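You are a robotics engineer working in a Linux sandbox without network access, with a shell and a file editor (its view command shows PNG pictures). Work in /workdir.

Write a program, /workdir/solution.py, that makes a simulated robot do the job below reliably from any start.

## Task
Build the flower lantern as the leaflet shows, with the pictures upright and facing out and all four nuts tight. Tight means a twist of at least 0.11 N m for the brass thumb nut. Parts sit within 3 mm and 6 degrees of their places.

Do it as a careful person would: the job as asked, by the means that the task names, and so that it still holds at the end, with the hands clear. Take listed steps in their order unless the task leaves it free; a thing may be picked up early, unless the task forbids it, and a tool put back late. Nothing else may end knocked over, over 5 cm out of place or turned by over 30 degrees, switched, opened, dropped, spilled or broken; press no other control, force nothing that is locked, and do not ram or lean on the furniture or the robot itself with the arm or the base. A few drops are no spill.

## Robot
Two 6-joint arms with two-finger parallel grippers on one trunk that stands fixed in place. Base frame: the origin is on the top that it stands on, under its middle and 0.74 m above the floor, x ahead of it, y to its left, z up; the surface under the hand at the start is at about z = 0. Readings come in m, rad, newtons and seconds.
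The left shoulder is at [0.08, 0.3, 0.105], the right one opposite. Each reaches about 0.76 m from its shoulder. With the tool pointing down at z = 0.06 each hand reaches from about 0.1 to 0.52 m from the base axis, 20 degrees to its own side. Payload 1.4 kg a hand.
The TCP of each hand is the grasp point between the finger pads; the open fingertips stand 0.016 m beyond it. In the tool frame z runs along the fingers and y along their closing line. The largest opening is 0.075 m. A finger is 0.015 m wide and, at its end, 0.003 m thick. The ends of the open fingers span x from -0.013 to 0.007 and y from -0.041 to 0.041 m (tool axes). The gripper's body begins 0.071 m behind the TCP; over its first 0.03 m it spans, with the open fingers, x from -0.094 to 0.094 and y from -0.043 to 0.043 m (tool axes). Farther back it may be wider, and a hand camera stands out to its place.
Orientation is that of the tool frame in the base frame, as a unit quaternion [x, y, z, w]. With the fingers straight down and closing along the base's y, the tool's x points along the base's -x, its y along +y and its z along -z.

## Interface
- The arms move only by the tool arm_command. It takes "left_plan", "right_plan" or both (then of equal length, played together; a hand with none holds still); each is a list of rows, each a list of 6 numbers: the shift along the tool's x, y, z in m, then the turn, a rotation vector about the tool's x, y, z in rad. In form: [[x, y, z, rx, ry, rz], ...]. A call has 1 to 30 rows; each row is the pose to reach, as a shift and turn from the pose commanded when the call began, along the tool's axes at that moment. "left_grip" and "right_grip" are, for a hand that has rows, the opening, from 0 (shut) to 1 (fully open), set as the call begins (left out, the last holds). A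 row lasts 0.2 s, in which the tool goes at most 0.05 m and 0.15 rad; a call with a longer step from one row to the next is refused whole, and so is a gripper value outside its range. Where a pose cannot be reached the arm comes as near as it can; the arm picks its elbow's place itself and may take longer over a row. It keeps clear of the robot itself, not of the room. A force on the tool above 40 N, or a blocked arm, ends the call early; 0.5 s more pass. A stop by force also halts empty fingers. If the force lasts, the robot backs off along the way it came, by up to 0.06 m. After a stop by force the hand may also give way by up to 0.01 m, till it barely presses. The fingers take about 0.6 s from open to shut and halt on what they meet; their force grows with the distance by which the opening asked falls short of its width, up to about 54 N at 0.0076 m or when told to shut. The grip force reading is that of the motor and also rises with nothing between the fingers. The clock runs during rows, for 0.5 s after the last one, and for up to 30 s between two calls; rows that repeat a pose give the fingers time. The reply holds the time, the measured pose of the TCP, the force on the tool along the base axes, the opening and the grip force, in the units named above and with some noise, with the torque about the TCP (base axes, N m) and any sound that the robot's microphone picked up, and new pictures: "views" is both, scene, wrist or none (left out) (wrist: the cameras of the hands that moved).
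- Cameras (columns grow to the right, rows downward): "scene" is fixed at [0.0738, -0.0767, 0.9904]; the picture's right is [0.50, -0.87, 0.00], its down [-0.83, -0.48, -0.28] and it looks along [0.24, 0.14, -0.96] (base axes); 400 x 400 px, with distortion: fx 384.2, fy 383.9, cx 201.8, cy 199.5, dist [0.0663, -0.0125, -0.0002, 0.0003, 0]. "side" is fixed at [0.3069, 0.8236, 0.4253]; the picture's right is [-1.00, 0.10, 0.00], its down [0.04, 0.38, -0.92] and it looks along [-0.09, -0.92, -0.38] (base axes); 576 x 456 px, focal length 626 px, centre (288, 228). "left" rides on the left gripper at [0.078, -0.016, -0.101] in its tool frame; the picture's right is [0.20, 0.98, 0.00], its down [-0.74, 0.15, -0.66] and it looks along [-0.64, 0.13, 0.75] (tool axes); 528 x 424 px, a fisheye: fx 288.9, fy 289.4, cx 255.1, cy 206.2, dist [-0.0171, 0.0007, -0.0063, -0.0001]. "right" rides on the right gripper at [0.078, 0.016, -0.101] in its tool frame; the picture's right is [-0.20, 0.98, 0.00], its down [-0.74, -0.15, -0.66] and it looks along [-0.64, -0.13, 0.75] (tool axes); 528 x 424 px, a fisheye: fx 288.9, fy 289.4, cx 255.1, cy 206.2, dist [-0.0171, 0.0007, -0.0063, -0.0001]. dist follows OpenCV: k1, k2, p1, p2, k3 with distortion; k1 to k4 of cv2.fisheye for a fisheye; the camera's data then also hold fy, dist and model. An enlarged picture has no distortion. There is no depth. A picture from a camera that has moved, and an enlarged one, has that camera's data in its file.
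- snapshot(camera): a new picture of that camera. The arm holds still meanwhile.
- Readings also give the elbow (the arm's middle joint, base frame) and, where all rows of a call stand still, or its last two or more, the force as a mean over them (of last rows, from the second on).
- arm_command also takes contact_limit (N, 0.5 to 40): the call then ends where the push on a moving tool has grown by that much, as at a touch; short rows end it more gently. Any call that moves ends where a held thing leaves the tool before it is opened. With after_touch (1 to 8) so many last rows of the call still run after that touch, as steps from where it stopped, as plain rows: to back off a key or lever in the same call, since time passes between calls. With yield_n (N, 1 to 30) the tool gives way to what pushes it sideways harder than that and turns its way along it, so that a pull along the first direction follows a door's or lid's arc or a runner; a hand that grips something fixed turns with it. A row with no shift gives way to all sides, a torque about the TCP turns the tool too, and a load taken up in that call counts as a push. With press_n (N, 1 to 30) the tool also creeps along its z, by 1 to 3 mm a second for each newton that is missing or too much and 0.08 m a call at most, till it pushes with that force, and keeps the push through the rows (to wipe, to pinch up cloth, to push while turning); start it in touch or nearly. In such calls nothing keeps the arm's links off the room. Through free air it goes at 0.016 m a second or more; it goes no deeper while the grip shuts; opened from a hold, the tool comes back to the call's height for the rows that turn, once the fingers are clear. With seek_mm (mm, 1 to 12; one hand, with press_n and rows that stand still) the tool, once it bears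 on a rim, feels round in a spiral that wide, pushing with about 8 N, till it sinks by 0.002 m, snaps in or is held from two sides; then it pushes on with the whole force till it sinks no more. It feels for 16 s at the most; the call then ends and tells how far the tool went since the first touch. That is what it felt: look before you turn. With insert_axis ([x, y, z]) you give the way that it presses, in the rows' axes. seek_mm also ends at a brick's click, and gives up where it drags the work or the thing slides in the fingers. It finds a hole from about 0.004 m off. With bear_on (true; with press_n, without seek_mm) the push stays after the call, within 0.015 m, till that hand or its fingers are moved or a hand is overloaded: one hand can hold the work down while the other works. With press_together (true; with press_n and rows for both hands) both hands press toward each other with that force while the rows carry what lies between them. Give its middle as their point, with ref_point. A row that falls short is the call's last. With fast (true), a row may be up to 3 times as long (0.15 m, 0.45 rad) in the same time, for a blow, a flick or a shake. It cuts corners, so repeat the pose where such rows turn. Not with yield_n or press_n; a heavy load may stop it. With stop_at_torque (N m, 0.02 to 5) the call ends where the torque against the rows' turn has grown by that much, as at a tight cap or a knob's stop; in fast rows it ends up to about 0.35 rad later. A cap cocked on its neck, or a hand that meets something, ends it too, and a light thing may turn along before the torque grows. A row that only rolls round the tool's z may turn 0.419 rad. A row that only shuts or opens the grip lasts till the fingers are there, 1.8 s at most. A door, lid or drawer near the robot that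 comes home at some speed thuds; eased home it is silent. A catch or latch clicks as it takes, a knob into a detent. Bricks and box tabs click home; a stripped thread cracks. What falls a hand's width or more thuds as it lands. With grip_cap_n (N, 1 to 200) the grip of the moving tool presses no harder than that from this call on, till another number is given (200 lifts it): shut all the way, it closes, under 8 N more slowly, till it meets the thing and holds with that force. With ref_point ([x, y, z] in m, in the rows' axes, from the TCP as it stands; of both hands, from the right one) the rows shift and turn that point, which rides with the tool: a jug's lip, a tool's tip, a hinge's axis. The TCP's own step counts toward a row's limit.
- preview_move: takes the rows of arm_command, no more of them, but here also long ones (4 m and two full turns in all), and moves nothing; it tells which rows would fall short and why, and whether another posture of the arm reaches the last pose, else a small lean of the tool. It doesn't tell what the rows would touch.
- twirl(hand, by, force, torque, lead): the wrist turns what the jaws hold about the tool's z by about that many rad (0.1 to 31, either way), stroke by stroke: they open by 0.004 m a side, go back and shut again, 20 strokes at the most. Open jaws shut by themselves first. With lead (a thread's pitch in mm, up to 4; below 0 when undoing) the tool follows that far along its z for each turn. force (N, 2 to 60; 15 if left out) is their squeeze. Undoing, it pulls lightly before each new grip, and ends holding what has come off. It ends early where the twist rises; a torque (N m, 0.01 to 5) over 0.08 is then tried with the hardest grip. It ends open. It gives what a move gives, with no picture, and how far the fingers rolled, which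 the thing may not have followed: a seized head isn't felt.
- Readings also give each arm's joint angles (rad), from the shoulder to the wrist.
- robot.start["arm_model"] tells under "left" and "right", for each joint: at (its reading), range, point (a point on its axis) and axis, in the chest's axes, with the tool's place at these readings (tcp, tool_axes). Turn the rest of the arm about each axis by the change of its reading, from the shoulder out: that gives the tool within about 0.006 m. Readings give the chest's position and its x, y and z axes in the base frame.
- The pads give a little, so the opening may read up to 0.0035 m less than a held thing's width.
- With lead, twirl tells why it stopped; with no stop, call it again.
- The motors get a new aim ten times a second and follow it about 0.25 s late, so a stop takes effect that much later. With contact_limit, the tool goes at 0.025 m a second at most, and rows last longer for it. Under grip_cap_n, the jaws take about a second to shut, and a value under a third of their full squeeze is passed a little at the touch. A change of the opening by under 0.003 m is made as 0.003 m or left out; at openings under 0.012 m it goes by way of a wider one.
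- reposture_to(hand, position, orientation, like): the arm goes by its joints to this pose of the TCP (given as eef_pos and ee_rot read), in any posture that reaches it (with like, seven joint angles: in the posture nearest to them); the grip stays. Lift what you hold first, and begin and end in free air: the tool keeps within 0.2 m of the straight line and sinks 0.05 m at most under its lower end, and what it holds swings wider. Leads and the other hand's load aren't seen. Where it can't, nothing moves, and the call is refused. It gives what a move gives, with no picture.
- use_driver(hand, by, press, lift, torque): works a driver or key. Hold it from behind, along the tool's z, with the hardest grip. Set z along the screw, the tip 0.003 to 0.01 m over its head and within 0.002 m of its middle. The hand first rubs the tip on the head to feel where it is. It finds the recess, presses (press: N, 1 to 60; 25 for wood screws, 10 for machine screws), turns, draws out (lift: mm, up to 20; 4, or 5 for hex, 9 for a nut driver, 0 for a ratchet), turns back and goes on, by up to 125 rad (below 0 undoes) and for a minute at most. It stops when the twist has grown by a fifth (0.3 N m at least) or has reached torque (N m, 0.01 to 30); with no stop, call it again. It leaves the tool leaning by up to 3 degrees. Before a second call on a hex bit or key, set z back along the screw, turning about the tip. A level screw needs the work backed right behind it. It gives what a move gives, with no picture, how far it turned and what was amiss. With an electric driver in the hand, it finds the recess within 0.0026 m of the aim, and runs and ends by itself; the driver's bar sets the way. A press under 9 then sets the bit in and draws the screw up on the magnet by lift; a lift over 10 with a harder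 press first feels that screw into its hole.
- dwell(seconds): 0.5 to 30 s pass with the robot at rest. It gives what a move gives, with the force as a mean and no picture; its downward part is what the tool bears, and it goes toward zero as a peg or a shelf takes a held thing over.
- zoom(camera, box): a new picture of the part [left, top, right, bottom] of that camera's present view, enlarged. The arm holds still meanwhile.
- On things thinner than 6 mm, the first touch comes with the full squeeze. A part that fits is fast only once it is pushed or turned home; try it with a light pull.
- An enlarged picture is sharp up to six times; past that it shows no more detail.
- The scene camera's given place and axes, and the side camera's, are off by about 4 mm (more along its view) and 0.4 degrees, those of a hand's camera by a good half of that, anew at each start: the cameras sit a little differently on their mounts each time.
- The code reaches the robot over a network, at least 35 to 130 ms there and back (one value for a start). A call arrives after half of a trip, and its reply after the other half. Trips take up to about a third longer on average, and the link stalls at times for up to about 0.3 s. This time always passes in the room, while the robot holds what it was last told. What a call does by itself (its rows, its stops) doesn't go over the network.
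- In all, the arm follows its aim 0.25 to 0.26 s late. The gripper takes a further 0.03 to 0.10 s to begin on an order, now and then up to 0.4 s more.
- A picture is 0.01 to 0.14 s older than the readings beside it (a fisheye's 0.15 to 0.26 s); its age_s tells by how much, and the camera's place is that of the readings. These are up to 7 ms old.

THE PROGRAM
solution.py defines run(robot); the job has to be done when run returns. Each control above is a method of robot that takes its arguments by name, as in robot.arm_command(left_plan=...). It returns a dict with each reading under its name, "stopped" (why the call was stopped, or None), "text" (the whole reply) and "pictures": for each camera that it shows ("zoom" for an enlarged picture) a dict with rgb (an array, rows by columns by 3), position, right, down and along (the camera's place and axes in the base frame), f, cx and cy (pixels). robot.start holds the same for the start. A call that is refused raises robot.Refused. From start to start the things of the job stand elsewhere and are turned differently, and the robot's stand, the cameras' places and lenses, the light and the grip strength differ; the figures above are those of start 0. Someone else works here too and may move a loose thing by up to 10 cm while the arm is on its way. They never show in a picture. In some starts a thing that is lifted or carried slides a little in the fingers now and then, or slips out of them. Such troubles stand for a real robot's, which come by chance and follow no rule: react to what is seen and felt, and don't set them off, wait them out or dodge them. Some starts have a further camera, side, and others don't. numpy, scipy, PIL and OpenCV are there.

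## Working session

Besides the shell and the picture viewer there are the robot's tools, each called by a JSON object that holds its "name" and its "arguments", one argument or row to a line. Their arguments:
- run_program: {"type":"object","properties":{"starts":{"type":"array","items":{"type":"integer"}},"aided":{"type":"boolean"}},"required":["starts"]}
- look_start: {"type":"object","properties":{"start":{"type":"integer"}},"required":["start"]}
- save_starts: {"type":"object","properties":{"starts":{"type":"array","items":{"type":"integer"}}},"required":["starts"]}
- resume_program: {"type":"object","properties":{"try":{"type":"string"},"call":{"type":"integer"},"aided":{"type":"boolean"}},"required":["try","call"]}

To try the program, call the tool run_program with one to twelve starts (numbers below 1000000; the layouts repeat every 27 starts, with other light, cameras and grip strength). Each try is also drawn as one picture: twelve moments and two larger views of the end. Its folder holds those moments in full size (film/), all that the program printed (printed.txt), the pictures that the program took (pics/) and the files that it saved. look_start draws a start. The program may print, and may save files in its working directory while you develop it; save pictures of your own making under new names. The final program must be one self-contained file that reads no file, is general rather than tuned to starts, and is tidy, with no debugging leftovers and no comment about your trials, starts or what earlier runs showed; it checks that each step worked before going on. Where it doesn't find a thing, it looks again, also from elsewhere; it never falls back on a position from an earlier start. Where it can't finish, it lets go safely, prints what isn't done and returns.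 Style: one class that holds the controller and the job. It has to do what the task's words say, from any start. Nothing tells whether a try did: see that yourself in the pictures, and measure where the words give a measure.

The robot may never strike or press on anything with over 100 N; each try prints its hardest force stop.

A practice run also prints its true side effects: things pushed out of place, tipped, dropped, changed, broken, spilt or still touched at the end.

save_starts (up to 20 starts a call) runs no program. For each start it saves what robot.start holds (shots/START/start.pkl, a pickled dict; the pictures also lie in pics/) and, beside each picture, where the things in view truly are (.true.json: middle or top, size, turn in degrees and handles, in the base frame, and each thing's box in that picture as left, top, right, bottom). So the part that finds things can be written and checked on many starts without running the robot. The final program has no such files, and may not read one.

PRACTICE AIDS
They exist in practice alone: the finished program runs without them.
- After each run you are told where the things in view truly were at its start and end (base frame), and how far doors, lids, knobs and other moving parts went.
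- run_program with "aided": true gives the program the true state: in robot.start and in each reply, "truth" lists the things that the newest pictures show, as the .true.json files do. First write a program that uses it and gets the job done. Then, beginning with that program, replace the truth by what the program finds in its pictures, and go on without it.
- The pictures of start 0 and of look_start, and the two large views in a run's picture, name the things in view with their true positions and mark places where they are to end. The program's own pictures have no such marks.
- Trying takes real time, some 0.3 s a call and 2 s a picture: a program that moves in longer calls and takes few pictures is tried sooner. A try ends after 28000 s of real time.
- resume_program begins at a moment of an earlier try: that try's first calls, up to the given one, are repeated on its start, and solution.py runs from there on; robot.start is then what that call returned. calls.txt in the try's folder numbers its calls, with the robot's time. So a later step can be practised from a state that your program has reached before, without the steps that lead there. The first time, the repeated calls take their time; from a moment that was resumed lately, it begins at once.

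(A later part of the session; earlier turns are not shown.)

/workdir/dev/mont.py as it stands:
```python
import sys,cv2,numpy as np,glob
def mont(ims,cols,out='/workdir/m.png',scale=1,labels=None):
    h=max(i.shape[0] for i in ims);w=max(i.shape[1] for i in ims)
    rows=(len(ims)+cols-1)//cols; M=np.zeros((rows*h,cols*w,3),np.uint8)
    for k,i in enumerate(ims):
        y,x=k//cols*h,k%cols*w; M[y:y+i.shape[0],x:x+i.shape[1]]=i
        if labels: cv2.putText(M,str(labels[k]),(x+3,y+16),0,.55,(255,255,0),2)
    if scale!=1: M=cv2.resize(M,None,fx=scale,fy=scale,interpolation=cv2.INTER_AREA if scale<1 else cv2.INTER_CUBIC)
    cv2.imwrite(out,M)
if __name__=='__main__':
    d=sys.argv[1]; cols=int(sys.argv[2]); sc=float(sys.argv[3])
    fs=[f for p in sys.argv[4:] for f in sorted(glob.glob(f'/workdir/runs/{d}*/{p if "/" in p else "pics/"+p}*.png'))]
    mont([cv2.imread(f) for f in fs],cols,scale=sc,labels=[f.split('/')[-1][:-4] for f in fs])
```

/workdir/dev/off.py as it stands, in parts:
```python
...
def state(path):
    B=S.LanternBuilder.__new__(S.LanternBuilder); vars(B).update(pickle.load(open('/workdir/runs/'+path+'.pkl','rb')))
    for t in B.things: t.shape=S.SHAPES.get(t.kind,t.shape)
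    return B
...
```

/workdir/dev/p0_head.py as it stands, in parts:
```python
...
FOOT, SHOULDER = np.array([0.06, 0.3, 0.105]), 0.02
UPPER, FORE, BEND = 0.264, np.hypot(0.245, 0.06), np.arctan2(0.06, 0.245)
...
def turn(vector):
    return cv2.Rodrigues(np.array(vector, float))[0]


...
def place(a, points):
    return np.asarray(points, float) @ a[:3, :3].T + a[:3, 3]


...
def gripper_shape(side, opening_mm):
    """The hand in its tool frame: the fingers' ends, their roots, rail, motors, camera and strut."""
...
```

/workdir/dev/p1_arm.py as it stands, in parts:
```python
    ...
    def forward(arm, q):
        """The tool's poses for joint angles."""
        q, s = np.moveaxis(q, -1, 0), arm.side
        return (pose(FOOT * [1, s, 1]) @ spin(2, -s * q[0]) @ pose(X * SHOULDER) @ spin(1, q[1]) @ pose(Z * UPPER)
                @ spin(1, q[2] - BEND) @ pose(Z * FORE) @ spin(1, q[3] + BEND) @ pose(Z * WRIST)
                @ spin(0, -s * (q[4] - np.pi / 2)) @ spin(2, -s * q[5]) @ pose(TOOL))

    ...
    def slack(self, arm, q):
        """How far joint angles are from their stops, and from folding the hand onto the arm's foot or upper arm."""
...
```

```bash
cd /workdir/dev; cat p6_find.py; cat xh.py x9.py mk.sh
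```

```text
    # ------------------------------------------------------------------ finding the mat and the parts

    def place_mat(self, views):
        """Puts the mat where green ends along the most of its outline. Returns the share of the outline that is seen."""
        step, best = 0.004, 0.0
        cells = np.stack(np.meshgrid(np.arange(-0.1, 0.9, step), np.arange(-1, 1, step), [MAT_TOP], indexing="ij"), -1)[:, :, 0]
        green = np.max([self.paint(view, self.is_green(view.rgb), cells) for view in views], axis=0)
        offsets = np.moveaxis(np.mgrid[-90:91, -90:91], 0, -1) * step
        for yaw in np.arange(-30, 30.1, 0.5) * DEG:
            outside = (abs(offsets @ turn(Z * yaw)[:2, :2]) - MAT_HALF).max(-1) / 0.012
            kernel = -outside * np.exp(-outside ** 2)
            score = cv2.filter2D(green, -1, kernel / kernel[kernel > 0].sum(), borderType=cv2.BORDER_CONSTANT)
            if score.max() > best:
                best, self.mat = score.max(), pose(cells.reshape(-1, 3)[score.argmax()], Z * yaw)
        return best

    def paint(self, view, mask, points):
        """A mask's values where a view shows some points; zero outside the picture."""
        return self.sample(np.pad(mask.astype(np.float32), 1), self.project(view, points) + 1)

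    def find_mat(self):
        """Clears both hands away and finds the mat, in pictures from before and after that."""
        def picture(camera):
            return self.make_view(camera, self.robot.snapshot(camera=camera)["pictures"][camera])

        fixed, riding = [self.make_view("scene", self.robot.start["pictures"]["scene"])], []
        for arm in self.arms.values():
            self.rise(arm)
            riding.append(picture(arm.name))
            self.follow(arm, [PARKED])
        fixed.append(picture("scene"))
        if self.place_mat(fixed) < 0.4 and self.place_mat(fixed + riding) < 0.25:
            raise Trouble("the mat is not in sight")

    def keep(self, view, green):
        """Keeps a picture for the search, its pixels labelled by the material whose colour is the nearest."""
        r, g, b = np.moveaxis(np.log((view.rgb + 4) / (green + 4)), -1, 0)
        tints = np.dstack([r - g, g - b, (r + g + b) / 20])[:, :, None]
        view.labels = np.argmin(((tints - np.array(list(TINTS.values()), np.float32)) ** 2).sum(-1), -1).astype(np.int8)
        view.open = np.ones(view.labels.shape, bool)
        self.mask(view, view.hand + self.blockers(*self.placed() * (self.base.state == "lost")))
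        self.views.append(view)

    def mask(self, view, blockers):
        """Marks the pixels of a kept picture that some solids account for."""
        pixels = (np.mgrid[:132, :132].T.reshape(-1, 2) + 0.5) * view.size / 132 - 0.5
        covered = self.hidden(view.pose[:3, 3], place(view.pose, self.rays(view, pixels)),
                              [(at, planes, margin + 1.5 * MM) for at, planes, margin in blockers])
        view.open &= cv2.resize(covered.reshape(132, 132).astype(np.uint8), view.size, interpolation=cv2.INTER_NEAREST) == 0

    def votes(self, view, materials, points, among=True):
        """For some points: whether a kept picture shows them in the colour of some materials, and whether at all."""
        coloured = np.isin(view.labels, [list(TINTS).index(material) for material in materials])
        return np.array([self.paint(view, mask & among, points) for mask in (coloured, view.labels >= 0)])

    def candidates(self, kind, signs):
        """The poses at which a kind's shape fits the space that has its colour in the kept pictures, the best first."""
        step, low, high, found = 0.004, TABLE_SPOTS.min(0), TABLE_SPOTS.max(0), []
        cells = place(self.mat, np.moveaxis(np.mgrid[low[0]:high[0]:step, low[1]:high[1]:step, :1], 0, -1)[:, :, 0])
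        cells[..., 2] = self.floor(cells)
        offsets = np.moveaxis(np.mgrid[-24:25, -24:25, :1], 0, -1).reshape(-1, 3) * step
        for sign in signs:
            rests = spin(2, np.arange(0, sign.period, 6) * DEG) @ sign.rest
            scores = np.zeros((len(rests), *cells.shape[:2]))
            for height, material in sign.layers.items():
                hits, seen = sum(self.votes(view, [material], cells + Z * height, view.open) for view in self.views)
                share = (hits - 0.3 * seen) / (seen + 1) / len(sign.layers)
                for rest, score in zip(rests, scores):
                    local = np.c_[place(inverse(rest), offsets + Z * height), np.ones(len(offsets))].T
                    outside = np.min([(planes @ local).max(0) for planes in SHAPES[kind].solids], axis=0).reshape(49, 49)
                    inner, ring = outside < step / 2, (outside > step) & (outside < 3.5 * step)
                    score += cv2.filter2D(share, -1, inner / inner.sum(), borderType=cv2.BORDER_CONSTANT)
                    score -= 0.7 * cv2.filter2D(np.maximum(share, 0), -1, ring / ring.sum(), borderType=cv2.BORDER_CONSTANT)
            best = scores.max(0)
            found += [(best[i, j], pose(cells[i, j], Z * yaw_of(self.mat)) @ rests[scores[:, i, j].argmax()])
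                      for i, j in np.argwhere((best == ndimage.maximum_filter(best, 9)) & (best > sign.least))]
        return [at for _, at in sorted(found, key=lambda entry: -entry[0])]

    def tally(self, thing, view, materials, points):
        """How many of some points of a thing a kept picture shows in the colour of some materials, and how many at all."""
        points = place(thing.pose, points)
        covered = self.hidden(view.pose[:3, 3], points, self.blockers(thing) + view.hand)
        return self.votes(view, materials, points)[:, 0] @ ~covered

    def best_views(self, thing):
        """Up to four kept pictures that show much of a thing in its colour."""
        points, materials = SHAPES[thing.kind].dots, SIGNS[thing.kind][0].layers.values()
        hits, seen = np.array([self.tally(thing, view, materials, points[::len(points) // 200 + 1]) for view in self.views]).T
        sizes = hits * (hits > 0.4 * seen) / [np.linalg.norm((view.pose - thing.pose)[:3, 3]) for view in self.views]
        return [self.views[i] for i in np.argsort(-sizes)[:4] if sizes[i] > 0.25 * sizes.max()]

    def put(self, thing, at):
        """Notes a thing's pose; the lantern's parts ride on its base."""
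        thing.pose = at
        for part in self.placed() if thing is self.base else []:
            part.pose = at @ part.on_base

    def confirm(self, thing, guesses):
        """Whether colours and edges in at least two kept pictures bear out one of some guesses, which lie close together."""
        before = thing.pose
        self.put(thing, guesses[0][1])
        views = self.best_views(thing)
        if len(views) > 1 and self.relocate(thing, views, guesses) and len(self.best_views(thing)) > 1 and all(
                np.linalg.norm((other.pose - thing.pose)[:3, 3]) > 0.015 for other in self.loose(thing.kind)):
            return True
        self.put(thing, before)
        return False

    def holder(self, kind, at):
        """Notes a stand, a peg or the rails, unless they are known."""
        if all(thing.kind != kind or np.linalg.norm((thing.pose - at)[:3, 3]) > 0.03 for thing in self.things):
            self.things.append(Record(kind=kind, shape=SHAPES[kind], pose=at, state="fixed"))

    def face_panel(self, panel):
        """Turns a panel's pose round if its picture is on the other face. Returns whether the kept pictures tell."""
        face, front = self.rng.uniform([-0.03, 0, 0.02], [0.03, 0, 0.085], (300, 3)), 0.0
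        for view in self.views:
            flowers, seen = self.tally(panel, view, ["brass", "red", "blue"], face)
            facing = unit(place(panel.pose, Z * PANEL_H / 2) - view.pose[:3, 3]) @ panel.pose[:3, 1]
            front += (flowers - 0.015 * seen) * np.sign(facing) * (abs(facing) > 0.45)
        return front > 10 or front < -10 and self.relocate(panel, self.best_views(panel), self.guesses("panel", panel.pose @ spin(2, np.pi)))

    def adopt(self, thing):
        """Notes a thing that has been found on the table, with what it stands in or lies on."""
        thing.state, thing.seat = "loose", None
        for view in self.views:
            self.mask(view, [(thing.pose, planes, 0.5 * MM) for planes in thing.shape.solids])
        if thing.kind == "post" and tilt_of(thing.pose) < 30 * DEG:
            self.holder("peg", thing.pose)
        if thing.kind == "frame" and all(other.kind != "rails" for other in self.things):
            rails = [at for at in self.candidates("rails", [RAILS]) if np.linalg.norm((at - thing.pose)[:2, 3]) < 0.12]
            if rails:
                self.holder("rails", rails[0])

    def detect(self, kind):
        """Looks for the lost things of a kind in the kept pictures: where they were being put, and on the table."""
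        if len(self.views) < 2 or not self.lost(kind):
            return
        for thing in self.lost(kind):
            if thing.seat is not None and self.base.state != "lost":
                seated = self.base.pose @ pose(Z * HANDLING[kind].rest) @ thing.seat
                if self.confirm(thing, [(SHAPES[kind], seated, spread([0.5 * MM, 0.5 * MM, 2 * MM], DEG))]):
                    thing.state, thing.on_base = "placed", inverse(self.base.pose) @ thing.pose
        signs = SIGNS[kind][:1 if self.lost("panel") else None]  # an unknown stand looks like a lying post
        places = self.candidates(kind, signs)[:len(self.lost(kind)) + 4]
        if kind == "base" and self.placed():
            last = yaw_of(self.base.pose)
            places = [pose(at[:3, 3], Z * (last + wrap(yaw_of(at) - last, np.pi / 2))) for at in [self.base.pose] + places]
        for at in places:
            for thing in self.lost(kind)[:1]:
                if self.confirm(thing, self.guesses(kind, at)) and (kind != "panel" or self.face_panel(thing)):
                    self.adopt(thing)

    def lost(self, kind=None):
        return [thing for thing in self.things if thing.state == "lost" and kind in (None, thing.kind)]

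    def clutter(self):
        """Points on whatever may stand to the left and right of the mat, where none of the kit's parts is."""
        spots = place(self.mat, SIDE_SPOTS) - Z * MAT_TOP
        return spots[KDTree([thing.pose[:2, 3] for thing in self.things]).query(spots[:, :2])[0] > 0.045 + 0.8 * spots[:, 2]]

    def survey(self):
        """Looks round the table till all lost things are found, first near where they were; the hands stay above them."""
        spots, beyond = place(self.mat, TABLE_SPOTS), np.maximum(abs(TABLE_SPOTS[:, :2]) - MAT_HALF, 0)
        self.views, self.unseen = [], np.exp(-np.linalg.norm(beyond, axis=1) / 0.1) * (spots[:, 0] > 0)
        if self.working:
            self.rise(self.working)
            self.unseen += 10 * np.exp(-(KDTree([thing.pose[:2, 3] for thing in self.lost()]).query(spots[:, :2])[0] / 0.1) ** 2)
        try:
            for _ in range(10):
                if self.lost():
                    self.ceiling = np.r_[self.clutter(), spots + Z * max(thing.shape.corners[:, 2].max() for thing in self.lost())]
                    self.explore()
                    for kind in SIGNS:
                        self.detect(kind)
        finally:
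            self.views, self.ceiling = [], self.clutter()
def before_method(name, before):
    old = getattr(LanternBuilder, name)
    def new(self, *a, **k):
        before(self, *a, **k); return old(self, *a, **k)
    setattr(LanternBuilder, name, new)
def _lean(G): return round(np.arctan2(-G[2, 0], -G[2, 2]) / DEG)
for _n in ('install', 'steer', 'set_aside'):
    before_method(_n, lambda B, p, _n=_n: log('==', _n.upper(), p.thing.kind, p.arm.name, *(('at', p.start[:3, 3] * 1e3, 'lean', _lean(p.grasp)) if hasattr(p, 'start') else ('held',)), 'cost', round(p.cost, 1), *((f'turn {wrap(yaw_of(p.bases[-1]) - yaw_of(B.base.pose)) / DEG:.0f}', (p.bases[-1] - B.base.pose)[:2, 3] * 1e3) if _n == 'steer' else ())))
wrap_method('take', lambda B, r, p: log('TOOK', p.thing.kind, 'opening', p.arm.opening, mmdeg(gap(inverse(p.grasp), p.arm.in_hand))))
wrap_method('enter', lambda B, r, arm, *a: log('   lag', round(r * 1e3, 1), 'F', arm.force))
wrap_method('sight', lambda B, g, arm, seat: log('   REL', arm.held.kind, mmdeg(gap(g, B.held_pose(arm))), 'F', arm.force))
wrap_method('tighten', lambda B, r, *a: log('   TWIST', round(r, 3), np.array(B.twists) * 100))
wrap_method('install', lambda B, r, p: log('   SEATED', p.thing.kind, mmdeg(gap(p.thing.seat, p.thing.on_base))))
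wrap_method('steer', lambda B, r, p: log('   STEERED', mmdeg(gap(p.bases[-1], B.base.pose))))
def _refit(B, r, arm, thing, *a):
    if thing.kind == 'nut' and thing.state == 'placed': log('   nut', r, mmdeg(gap(thing.seat, thing.on_base))[:22])
wrap_method('refit', _refit)
def vs_truth(thing, at):
    h = dict(base=.135, post=POST_H, panel=PANEL_H, frame=.008, nut=NUT_H, candle=.061, roof=ROOF_H)[thing.kind]
    c = place(at, Z * h / 2); ts = [t for t in getattr(SPY, 'truth', []) if t['name'].endswith(thing.kind)]
    if not ts: return ''
    t = min(ts, key=lambda t: np.linalg.norm(t['centre'] - c)); return f"T{np.round((c - t['centre']) * 1e3, 1)} tilt {tilt_of(at) / DEG:.1f}/{t['tilt']}"
wrap_method('refit_held', lambda B, r, arm, views: log('   HELD', mmdeg(gap(B.plan_now, arm.in_hand)), vs_truth(arm.held, B.held_pose(arm))))
def _took(B, r, p): B.plan_now = p.arm.in_hand; log('   GRIPPED', vs_truth(p.thing, B.held_pose(p.arm)))
wrap_method('take', _took)
wrap_method('settle', lambda B, r, *a, **k: r or log('   not settled'))
def true(B, *names, low=.0):
    seen = {}
    for cam in ('scene', 'side'):
        if cam in CAMS or cam == 'scene':
            try: seen.update({(t['name'], tuple(t['centre'])): t for t in B.robot.snapshot(camera=cam).get('truth', [])})
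            except Exception: pass
    for t in seen.values():
        if any(t['name'].endswith(n) for n in names) and t['centre'][2] > low: log('      TRUE', t['name'], t['centre'], t['yaw'], t['tilt'])
CAMS = ('side',)
KINDS = ('candle', 'post', 'panel', 'frame', 'nut', 'roof')
def _ms(B, t):
    import sys; t = sys.exc_info()[1]
    log('TROUBLE', t, ' '.join(f'{f.name}:{f.lineno}' for f in _tb.extract_tb(t.__traceback__)[1:] if f.name != 'new'))
before_method('make_safe', _ms)
def _desc(t): return f"{t.kind}{np.round(t.pose[:3, 3] * 1e3).astype(int)}t{tilt_of(t.pose) / DEG:.0f} {vs_truth(t, t.pose @ (spin(0, -3 * DEG) if t.kind == 'panel' else np.eye(4)))}"
wrap_method('adopt', lambda B, r, t: log('FOUND', _desc(t)))
wrap_method('explore', lambda B, r: log('explored', B.working.name, len(B.views)))
wrap_method('survey', lambda B, r: (log('SURVEYED lost:', [t.kind for t in B.lost()]), save_state(B)))
wrap_method('advance', lambda B, r, k: save_state(B))
wrap_method('make_safe', lambda B, r, k: save_state(B))
wrap_method('relocate', lambda B, r, t, views, *a: t.state == 'loose' and log('RELOCATED', r, _desc(t)))
def job(B, first=None):
    try:
        if first: B.find_mat = first
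        B.run(); log('END', B.undone()); print(round(SPY.time), 's')
    except Exception as e:
        log('CRASH', repr(e), ' '.join(f'{f.name}:{f.lineno}' for f in _tb.extract_tb(e.__traceback__)[1:] if f.name != 'new')); save_state(B); print('CRASH', repr(e), SPY.time)
    finally: flush()

def _swing(old=LanternBuilder.swing):
    def new(B, arm, tools, width):
        t = SPY.time; r = old(B, arm, tools, width)
        log('   swing', 'shut' if width < .02 else 'open', len(tools), f'{SPY.time - t:.1f}s twist {r:.3f} open {arm.opening * 1e3:.1f}', 'dq', (B.joints(arm, arm.command) - arm.q) * 1e3, 'off', (B.tool(arm) - tools[-1])[:3, 3] * 1e3, 'q', arm.q)
        return r
    LanternBuilder.swing = new
_swing()
def run(robot):
    global VERBOSE
    VERBOSE = 2
    job(begin(robot))
#!/bin/bash
cd /workdir/dev; cat p[0-9]_*.py truth.py dbg.py $@ > ../solution.py
python3 -m py_compile ../solution.py
```

```bash
cd /workdir/runs/035_start167; grep -n "TROUBLE\|TEXT\|STOPPED\|==" log.txt | head -70 | cut -c1-330; sed -n 315,335p calls.txt | cut -c1-260
```

```text
106:[31 39s 89r] == INSTALL candle left at [ 415.21  118.98    8.99] lean 20 cost 0.7
150:[56 75s 138r] == INSTALL post left at [ 212.03  225.18    8.96] lean 25 cost 1.7
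205:[86 106s 215r] == INSTALL post left at [ 275.99  225.1     8.93] lean 25 cost 1.6
251:[110 132s 281r] == INSTALL post left at [ 340.    225.1     8.92] lean 25 cost 1.4
286:[140 162s 364r] == INSTALL post left at [ 403.99  225.06    8.92] lean 30 cost 1.5
342:[170 192s 446r] == INSTALL panel left at [ 212.01  325.07    8.96] lean 20 cost 1.9
386:[202 228s 537r] == INSTALL panel left at [ 276.03  325.08    8.94] lean 20 cost 2.1
430:[234 263s 612r] == INSTALL panel left at [ 339.9   325.05    9.  ] lean 25 cost 2.1
482:[265 299s 689r] == INSTALL panel left at [ 403.9   325.07    8.91] lean 30 cost 2.4
534:[295 336s 767r] == INSTALL frame left at [368.96 -49.12  18.  ] lean 10 cost 1.3
561:[318 360s 806r] == INSTALL nut left at [  63.33 -114.91    0.01] lean 10 cost 2.2
562:[319 365s 810r]    TEXT left hand out of reach, approached as far as the arm can: row 15 (row 15: the arm would meet the other arm; short by 0.035 m and 0.14 rad)
563:[320 365s 810r] TROUBLE the left hand was stopped on its way advance:1903 install:1595 take:1385 travel:707
564:[321 366s 810r]    TEXT left hand out of reach, approached as far as the arm can: row 1 (row 1: the arm would meet the other arm; short by 0.006 m and 0.0 rad)
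566:[322 367s 813r] == INSTALL nut left at [  63.33 -114.91    0.01] lean 10 cost 2.4
567:[323 369s 815r]    TEXT left hand out of reach, approached as far as the arm can: row 1 (row 1: the arm would meet the other arm; short by 0.005 m and 0.105 rad)
568:[324 369s 815r] TROUBLE the left hand was stopped on its way advance:1903 install:1595 take:1385 travel:707
569:[325 370s 815r]    TEXT left hand out of reach, approached as far as the arm can: row 1 (row 1: the arm would meet the other arm; short by 0.008 m and 0.0 rad)
571:[326 371s 817r] == INSTALL nut left at [  63.33 -114.91    0.01] lean 10 cost 2.4
572:[327 373s 819r]    TEXT left hand out of reach, approached as far as the arm can: row 1 (row 1: the arm would meet the other arm; short by 0.005 m and 0.105 rad)
573:[328 373s 819r] TROUBLE the left hand was stopped on its way advance:1903 install:1595 take:1385 travel:707
574:[329 373s 819r]    TEXT left hand out of reach, approached as far as the arm can: row 1 (row 1: the arm would meet the other arm; short by 0.007 m and 0.0 rad)
576:[330 374s 821r] == INSTALL nut left at [  63.33 -114.91    0.01] lean 10 cost 2.4
577:[331 376s 823r]    TEXT left hand out of reach, approached as far as the arm can: row 1 (row 1: the arm would meet the other arm; short by 0.005 m and 0.105 rad)
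578:[332 376s 823r] TROUBLE the left hand was stopped on its way advance:1903 install:1595 take:1385 travel:707
579:[333 377s 823r]    TEXT left hand out of reach, approached as far as the arm can: row 1 (row 1: the arm would meet the other arm; short by 0.007 m and 0.0 rad)
581:[334 377s 825r] == INSTALL nut left at [  63.33 -114.91    0.01] lean 10 cost 2.4
582:[335 379s 827r]    TEXT left hand out of reach, approached as far as the arm can: row 1 (row 1: the arm would meet the other arm; short by 0.005 m and 0.122 rad)
583:[336 379s 827r] TROUBLE the left hand was stopped on its way advance:1903 install:1595 take:1385 travel:707
584:[337 380s 827r]    TEXT left hand out of reach, approached as far as the arm can: row 1 (row 1: the arm would meet the other arm; short by 0.008 m and 0.0 rad)
586:[338 380s 829r] == INSTALL nut left at [  63.33 -114.91    0.01] lean 10 cost 2.4
587:[339 382s 830r]    TEXT left hand out of reach, approached as far as the arm can: row 1 (row 1: the arm would meet the other arm; short by 0.006 m and 0.122 rad)
588:[340 382s 831r] TROUBLE the left hand was stopped on its way advance:1903 install:1595 take:1385 travel:707
589:[341 383s 831r]    TEXT left hand out of reach, approached as far as the arm can: row 1 (row 1: the arm would meet the other arm; short by 0.007 m and 0.0 rad)
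591:[342 383s 833r] == INSTALL nut left at [  63.33 -114.91    0.01] lean 10 cost 2.4
592:[343 385s 835r]    TEXT left hand out of reach, approached as far as the arm can: row 1 (row 1: the arm would meet the other arm; short by 0.005 m and 0.122 rad)
593:[344 385s 835r] TROUBLE the left hand was stopped on its way advance:1903 install:1595 take:1385 travel:707
594:[345 386s 836r]    TEXT left hand out of reach, approached as far as the arm can: row 1 (row 1: the arm would meet the other arm; short by 0.008 m and 0.0 rad)
596:[346 386s 838r] == INSTALL nut left at [  63.33 -114.91    0.01] lean 10 cost 2.4
597:[347 388s 839r]    TEXT left hand out of reach, approached as far as the arm can: row 1 (row 1: the arm would meet the other arm; short by 0.006 m and 0.122 rad)
598:[348 388s 839r] TROUBLE the left hand was stopped on its way advance:1903 install:1595 take:1385 travel:707
599:[349 389s 840r]    TEXT left hand out of reach, approached as far as the arm can: row 1 (row 1: the arm would meet the other arm; short by 0.008 m and 0.0 rad)
601:[350 389s 842r] == INSTALL nut left at [  63.33 -114.91    0.01] lean 10 cost 2.4
602:[351 391s 843r]    TEXT left hand out of reach, approached as far as the arm can: row 1 (row 1: the arm would meet the other arm; short by 0.006 m and 0.122 rad)
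603:[352 391s 843r] TROUBLE the left hand was stopped on its way advance:1903 install:1595 take:1385 travel:707
604:[353 392s 844r]    TEXT left hand out of reach, approached as far as the arm can: row 1 (row 1: the arm would meet the other arm; short by 0.008 m and 0.0 rad)
606:[354 392s 845r] == INSTALL nut left at [  63.33 -114.91    0.01] lean 10 cost 2.4
607:[355 394s 847r]    TEXT left hand out of reach, approached as far as the arm can: row 1 (row 1: the arm would meet the other arm; short by 0.006 m and 0.122 rad)
608:[356 394s 847r] TROUBLE the left hand was stopped on its way advance:1903 install:1595 take:1385 travel:707
609:[357 394s 847r]    TEXT left hand out of reach, approached as far as the arm can: row 1 (row 1: the arm would meet the other arm; short by 0.007 m and 0.0 rad)
611:[358 394s 849r] == INSTALL nut left at [  63.33 -114.91    0.01] lean 10 cost 2.4
612:[359 396s 850r]    TEXT left hand out of reach, approached as far as the arm can: row 1 (row 1: the arm would meet the other arm; short by 0.005 m and 0.122 rad)
613:[360 396s 850r] TROUBLE the left hand was stopped on its way advance:1903 install:1595 take:1385 travel:707
614:[361 397s 851r]    TEXT left hand out of reach, approached as far as the arm can: row 1 (row 1: the arm would meet the other arm; short by 0.007 m and 0.0 rad)
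616:[362 397s 852r] == INSTALL nut left at [  63.33 -114.91    0.01] lean 10 cost 2.4
617:[363 399s 854r]    TEXT left hand out of reach, approached as far as the arm can: row 1 (row 1: the arm would meet the other arm; short by 0.006 m and 0.122 rad)
618:[364 399s 854r] TROUBLE the left hand was stopped on its way advance:1903 install:1595 take:1385 travel:707
619:[365 400s 855r]    TEXT left hand out of reach, approached as far as the arm can: row 1 (row 1: the arm would meet the other arm; short by 0.008 m and 0.0 rad)
621:[367 401s 856r]    TEXT left hand out of reach, approached as far as the arm can: row 1 (row 1: the arm would meet the other arm; short by 0.04 m and 0.105 rad)
622:[369 402s 856r]    TEXT left hand out of reach, approached as far as the arm can: row 1 (row 1: the arm would meet the other arm; short by 0.008 m and 0.0 rad)
315 358.4 s arm_command
316 359.5 s arm_command
317 359.8 s zoom
318 359.9 s zoom
319 365.2 s arm_command
320 366.0 s arm_command
321 366.8 s reposture_to
322 369.1 s arm_command
323 369.9 s arm_command
324 370.6 s reposture_to
325 372.6 s arm_command
326 373.4 s arm_command
327 374.2 s reposture_to
328 376.2 s arm_command
329 377.0 s arm_command
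330 379.2 s arm_command
331 380.0 s arm_command
332 382.2 s arm_command
333 383.0 s arm_command
334 385.0 s arm_command
335 385.8 s arm_command
```

```bash
cd /workdir/dev; cat off.py | head -60; cat ed.py; ls /workdir/shots | tr '\n' ' '; python3 - <<'E'
from off import *
B=state('035_start167/state318')
arm=B.arms['left']
for q in ([-1.2,-.5,1.6,1.4,np.pi/2,0],[-1.2,-.15,1.35,1.45,np.pi/2,0],[-1.35,-.1,1.25,1.45,np.pi/2,0]):
    q=np.array(q); T=B.forward(arm,q); c=place(T,gripper_shape(1,75).corners)
    el=FOOT+turn(Z*-q[0])@(X*SHOULDER+turn(Y*q[1])@(Z*UPPER))
    print(T[:3,3].round(3),c.min(0).round(3),c.max(0).round(3),el.round(3),B.slack(arm,q))
E
```

```text
"offline helpers"
import sys,pickle,glob,numpy as np,cv2,types,time
from mont import mont
np.set_printoptions(precision=2,suppress=True,linewidth=200)
def build(*files):
    m=types.ModuleType('sol'); exec(compile(''.join(open('/workdir/dev/'+f).read() for f in files),'sol','exec'),m.__dict__); return m
def logpics(run):
    for e in pickle.load(open(glob.glob(f'/workdir/runs/{run}/log.pkl')[0],'rb')):
        if 'pic' in e: yield e,dict(e['pic'],rgb=cv2.imdecode(e['pic']['rgb'],1))
def draw(B,view,items,up=1):
    im=np.clip(view.rgb*1.3,0,255).astype(np.uint8)[...,::-1].copy()
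    if up!=1: im=cv2.resize(im,None,fx=up,fy=up,interpolation=cv2.INTER_CUBIC)
    for edges,at,bl in items:
        l=B.outline(view,edges,at,bl)
        if not l.shows.any(): continue
        o,c=B.match(view,l,2.)
        for p,n,ok in zip((l.pixels[l.shows]+.5)*up-.5,l.normals[l.shows],(c>.4)&(abs(o)<1.3)):
            t=n[::-1]*[1,-1]*1.5
            cv2.line(im,tuple(((p-t)*16).astype(int)),tuple(((p+t)*16).astype(int)),(255,255,0) if ok else (0,0,255),1,cv2.LINE_AA,4)
    return im[::-1,::-1].copy() if view.camera in ('left','right') else im
import json,os
PARTS=sorted(f for f in os.listdir('/workdir/dev') if f[0]=='p' and f[1].isdigit() and f[2]=='_')
S=build(*PARTS,'truth.py'); globals().update({k:v for k,v in vars(S).items() if k[0]!='_'})
def truth_of(s): return [t for f in glob.glob(f'/workdir/shots/{s}/pics/*.true.json') for t in json.load(open(f))['things']]
def fake(s):
    d=pickle.load(open(f'/workdir/shots/{s}/start.pkl','rb')); B=S.LanternBuilder(types.SimpleNamespace(start=d,Refused=KeyError))
    B.things=things_from_truth(B,truth_of(s)); B.mat=mat_from(B.things); B.base=next(t for t in B.things if t.kind=='base'); return B
LAYOUTS=[s for s in range(27) if s!=15]
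def state(path):
    B=S.LanternBuilder.__new__(S.LanternBuilder); vars(B).update(pickle.load(open('/workdir/runs/'+path+'.pkl','rb')))
    for t in B.things: t.shape=S.SHAPES.get(t.kind,t.shape)
    return B
def picview(run,n,camera='left'):
    calls=[int(l.split()[0]) for l in open(f'/workdir/runs/{run}/calls.txt') if l.split()[-1]=='zoom']
    fs=sorted(glob.glob(f'/workdir/runs/{run}/pics/*_zoom.png'),key=lambda f:int(f.split('/')[-1].split('_')[0])); f=fs[calls.index(n)+len(fs)-len(calls)]
    j=json.load(open(f[:-4]+'.json')); j['rgb']=cv2.imread(f)[...,::-1]
    return S.LanternBuilder.make_view(camera,j)
def sub(f, a, b, n=1):
    s = open('/workdir/dev/' + f).read(); assert s.count(a) >= 1, (f, a); open('/workdir/dev/' + f, 'w').write(s.replace(a, b, n))
def method(f, name, text):
    "replaces a method of the class"
    import re
    s = open('/workdir/dev/' + f).read(); m = re.search(r'^(    @staticmethod\n)?    def ' + name + r'\(.*?(?=^    def |^    @|^    # ---|^\S|\Z)', s, re.S | re.M)
    tail = '\n' if m.end() < len(s) and text else ''
    open('/workdir/dev/' + f, 'w').write(s[:m.start()] + (text.strip('\n') + '\n' if text else '') + tail + s[m.end():])
0 1 10 11 12 13 14 16 17 18 19 2 20 21 22 23 24 25 26 27 28 3 4 5 6 7 8 9 [0.13 0.48 0.28] [0.01 0.32 0.27] [0.2  0.55 0.55] [0.02 0.2  0.34] 0.11638166799101923
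[0.15 0.54 0.28] [0.05 0.4  0.26] [0.23 0.62 0.54] [0.05 0.28 0.37] 0.06741372448125094
[0.12 0.57 0.29] [0.02 0.42 0.28] [0.2  0.64 0.56] [0.06 0.29 0.37] 0.0670512657998441
```

```bash
cd /workdir; python3 - <<'E'
import cv2,glob,numpy as np
fs=sorted(glob.glob('shots/*/pics/000_side.png'))[:12]
ims=[cv2.resize(cv2.imread(f),(384,304)) for f in fs]
while len(ims)%4: ims.append(ims[0]*0)
cv2.imwrite('m.png',np.vstack([np.hstack(ims[i:i+4]) for i in range(0,len(ims),4)])); print(fs)
E
```

```text
['shots/0/pics/000_side.png', 'shots/1/pics/000_side.png', 'shots/10/pics/000_side.png', 'shots/11/pics/000_side.png', 'shots/12/pics/000_side.png', 'shots/13/pics/000_side.png', 'shots/14/pics/000_side.png', 'shots/16/pics/000_side.png', 'shots/17/pics/000_side.png', 'shots/18/pics/000_side.png', 'shots/19/pics/000_side.png', 'shots/2/pics/000_side.png']
```

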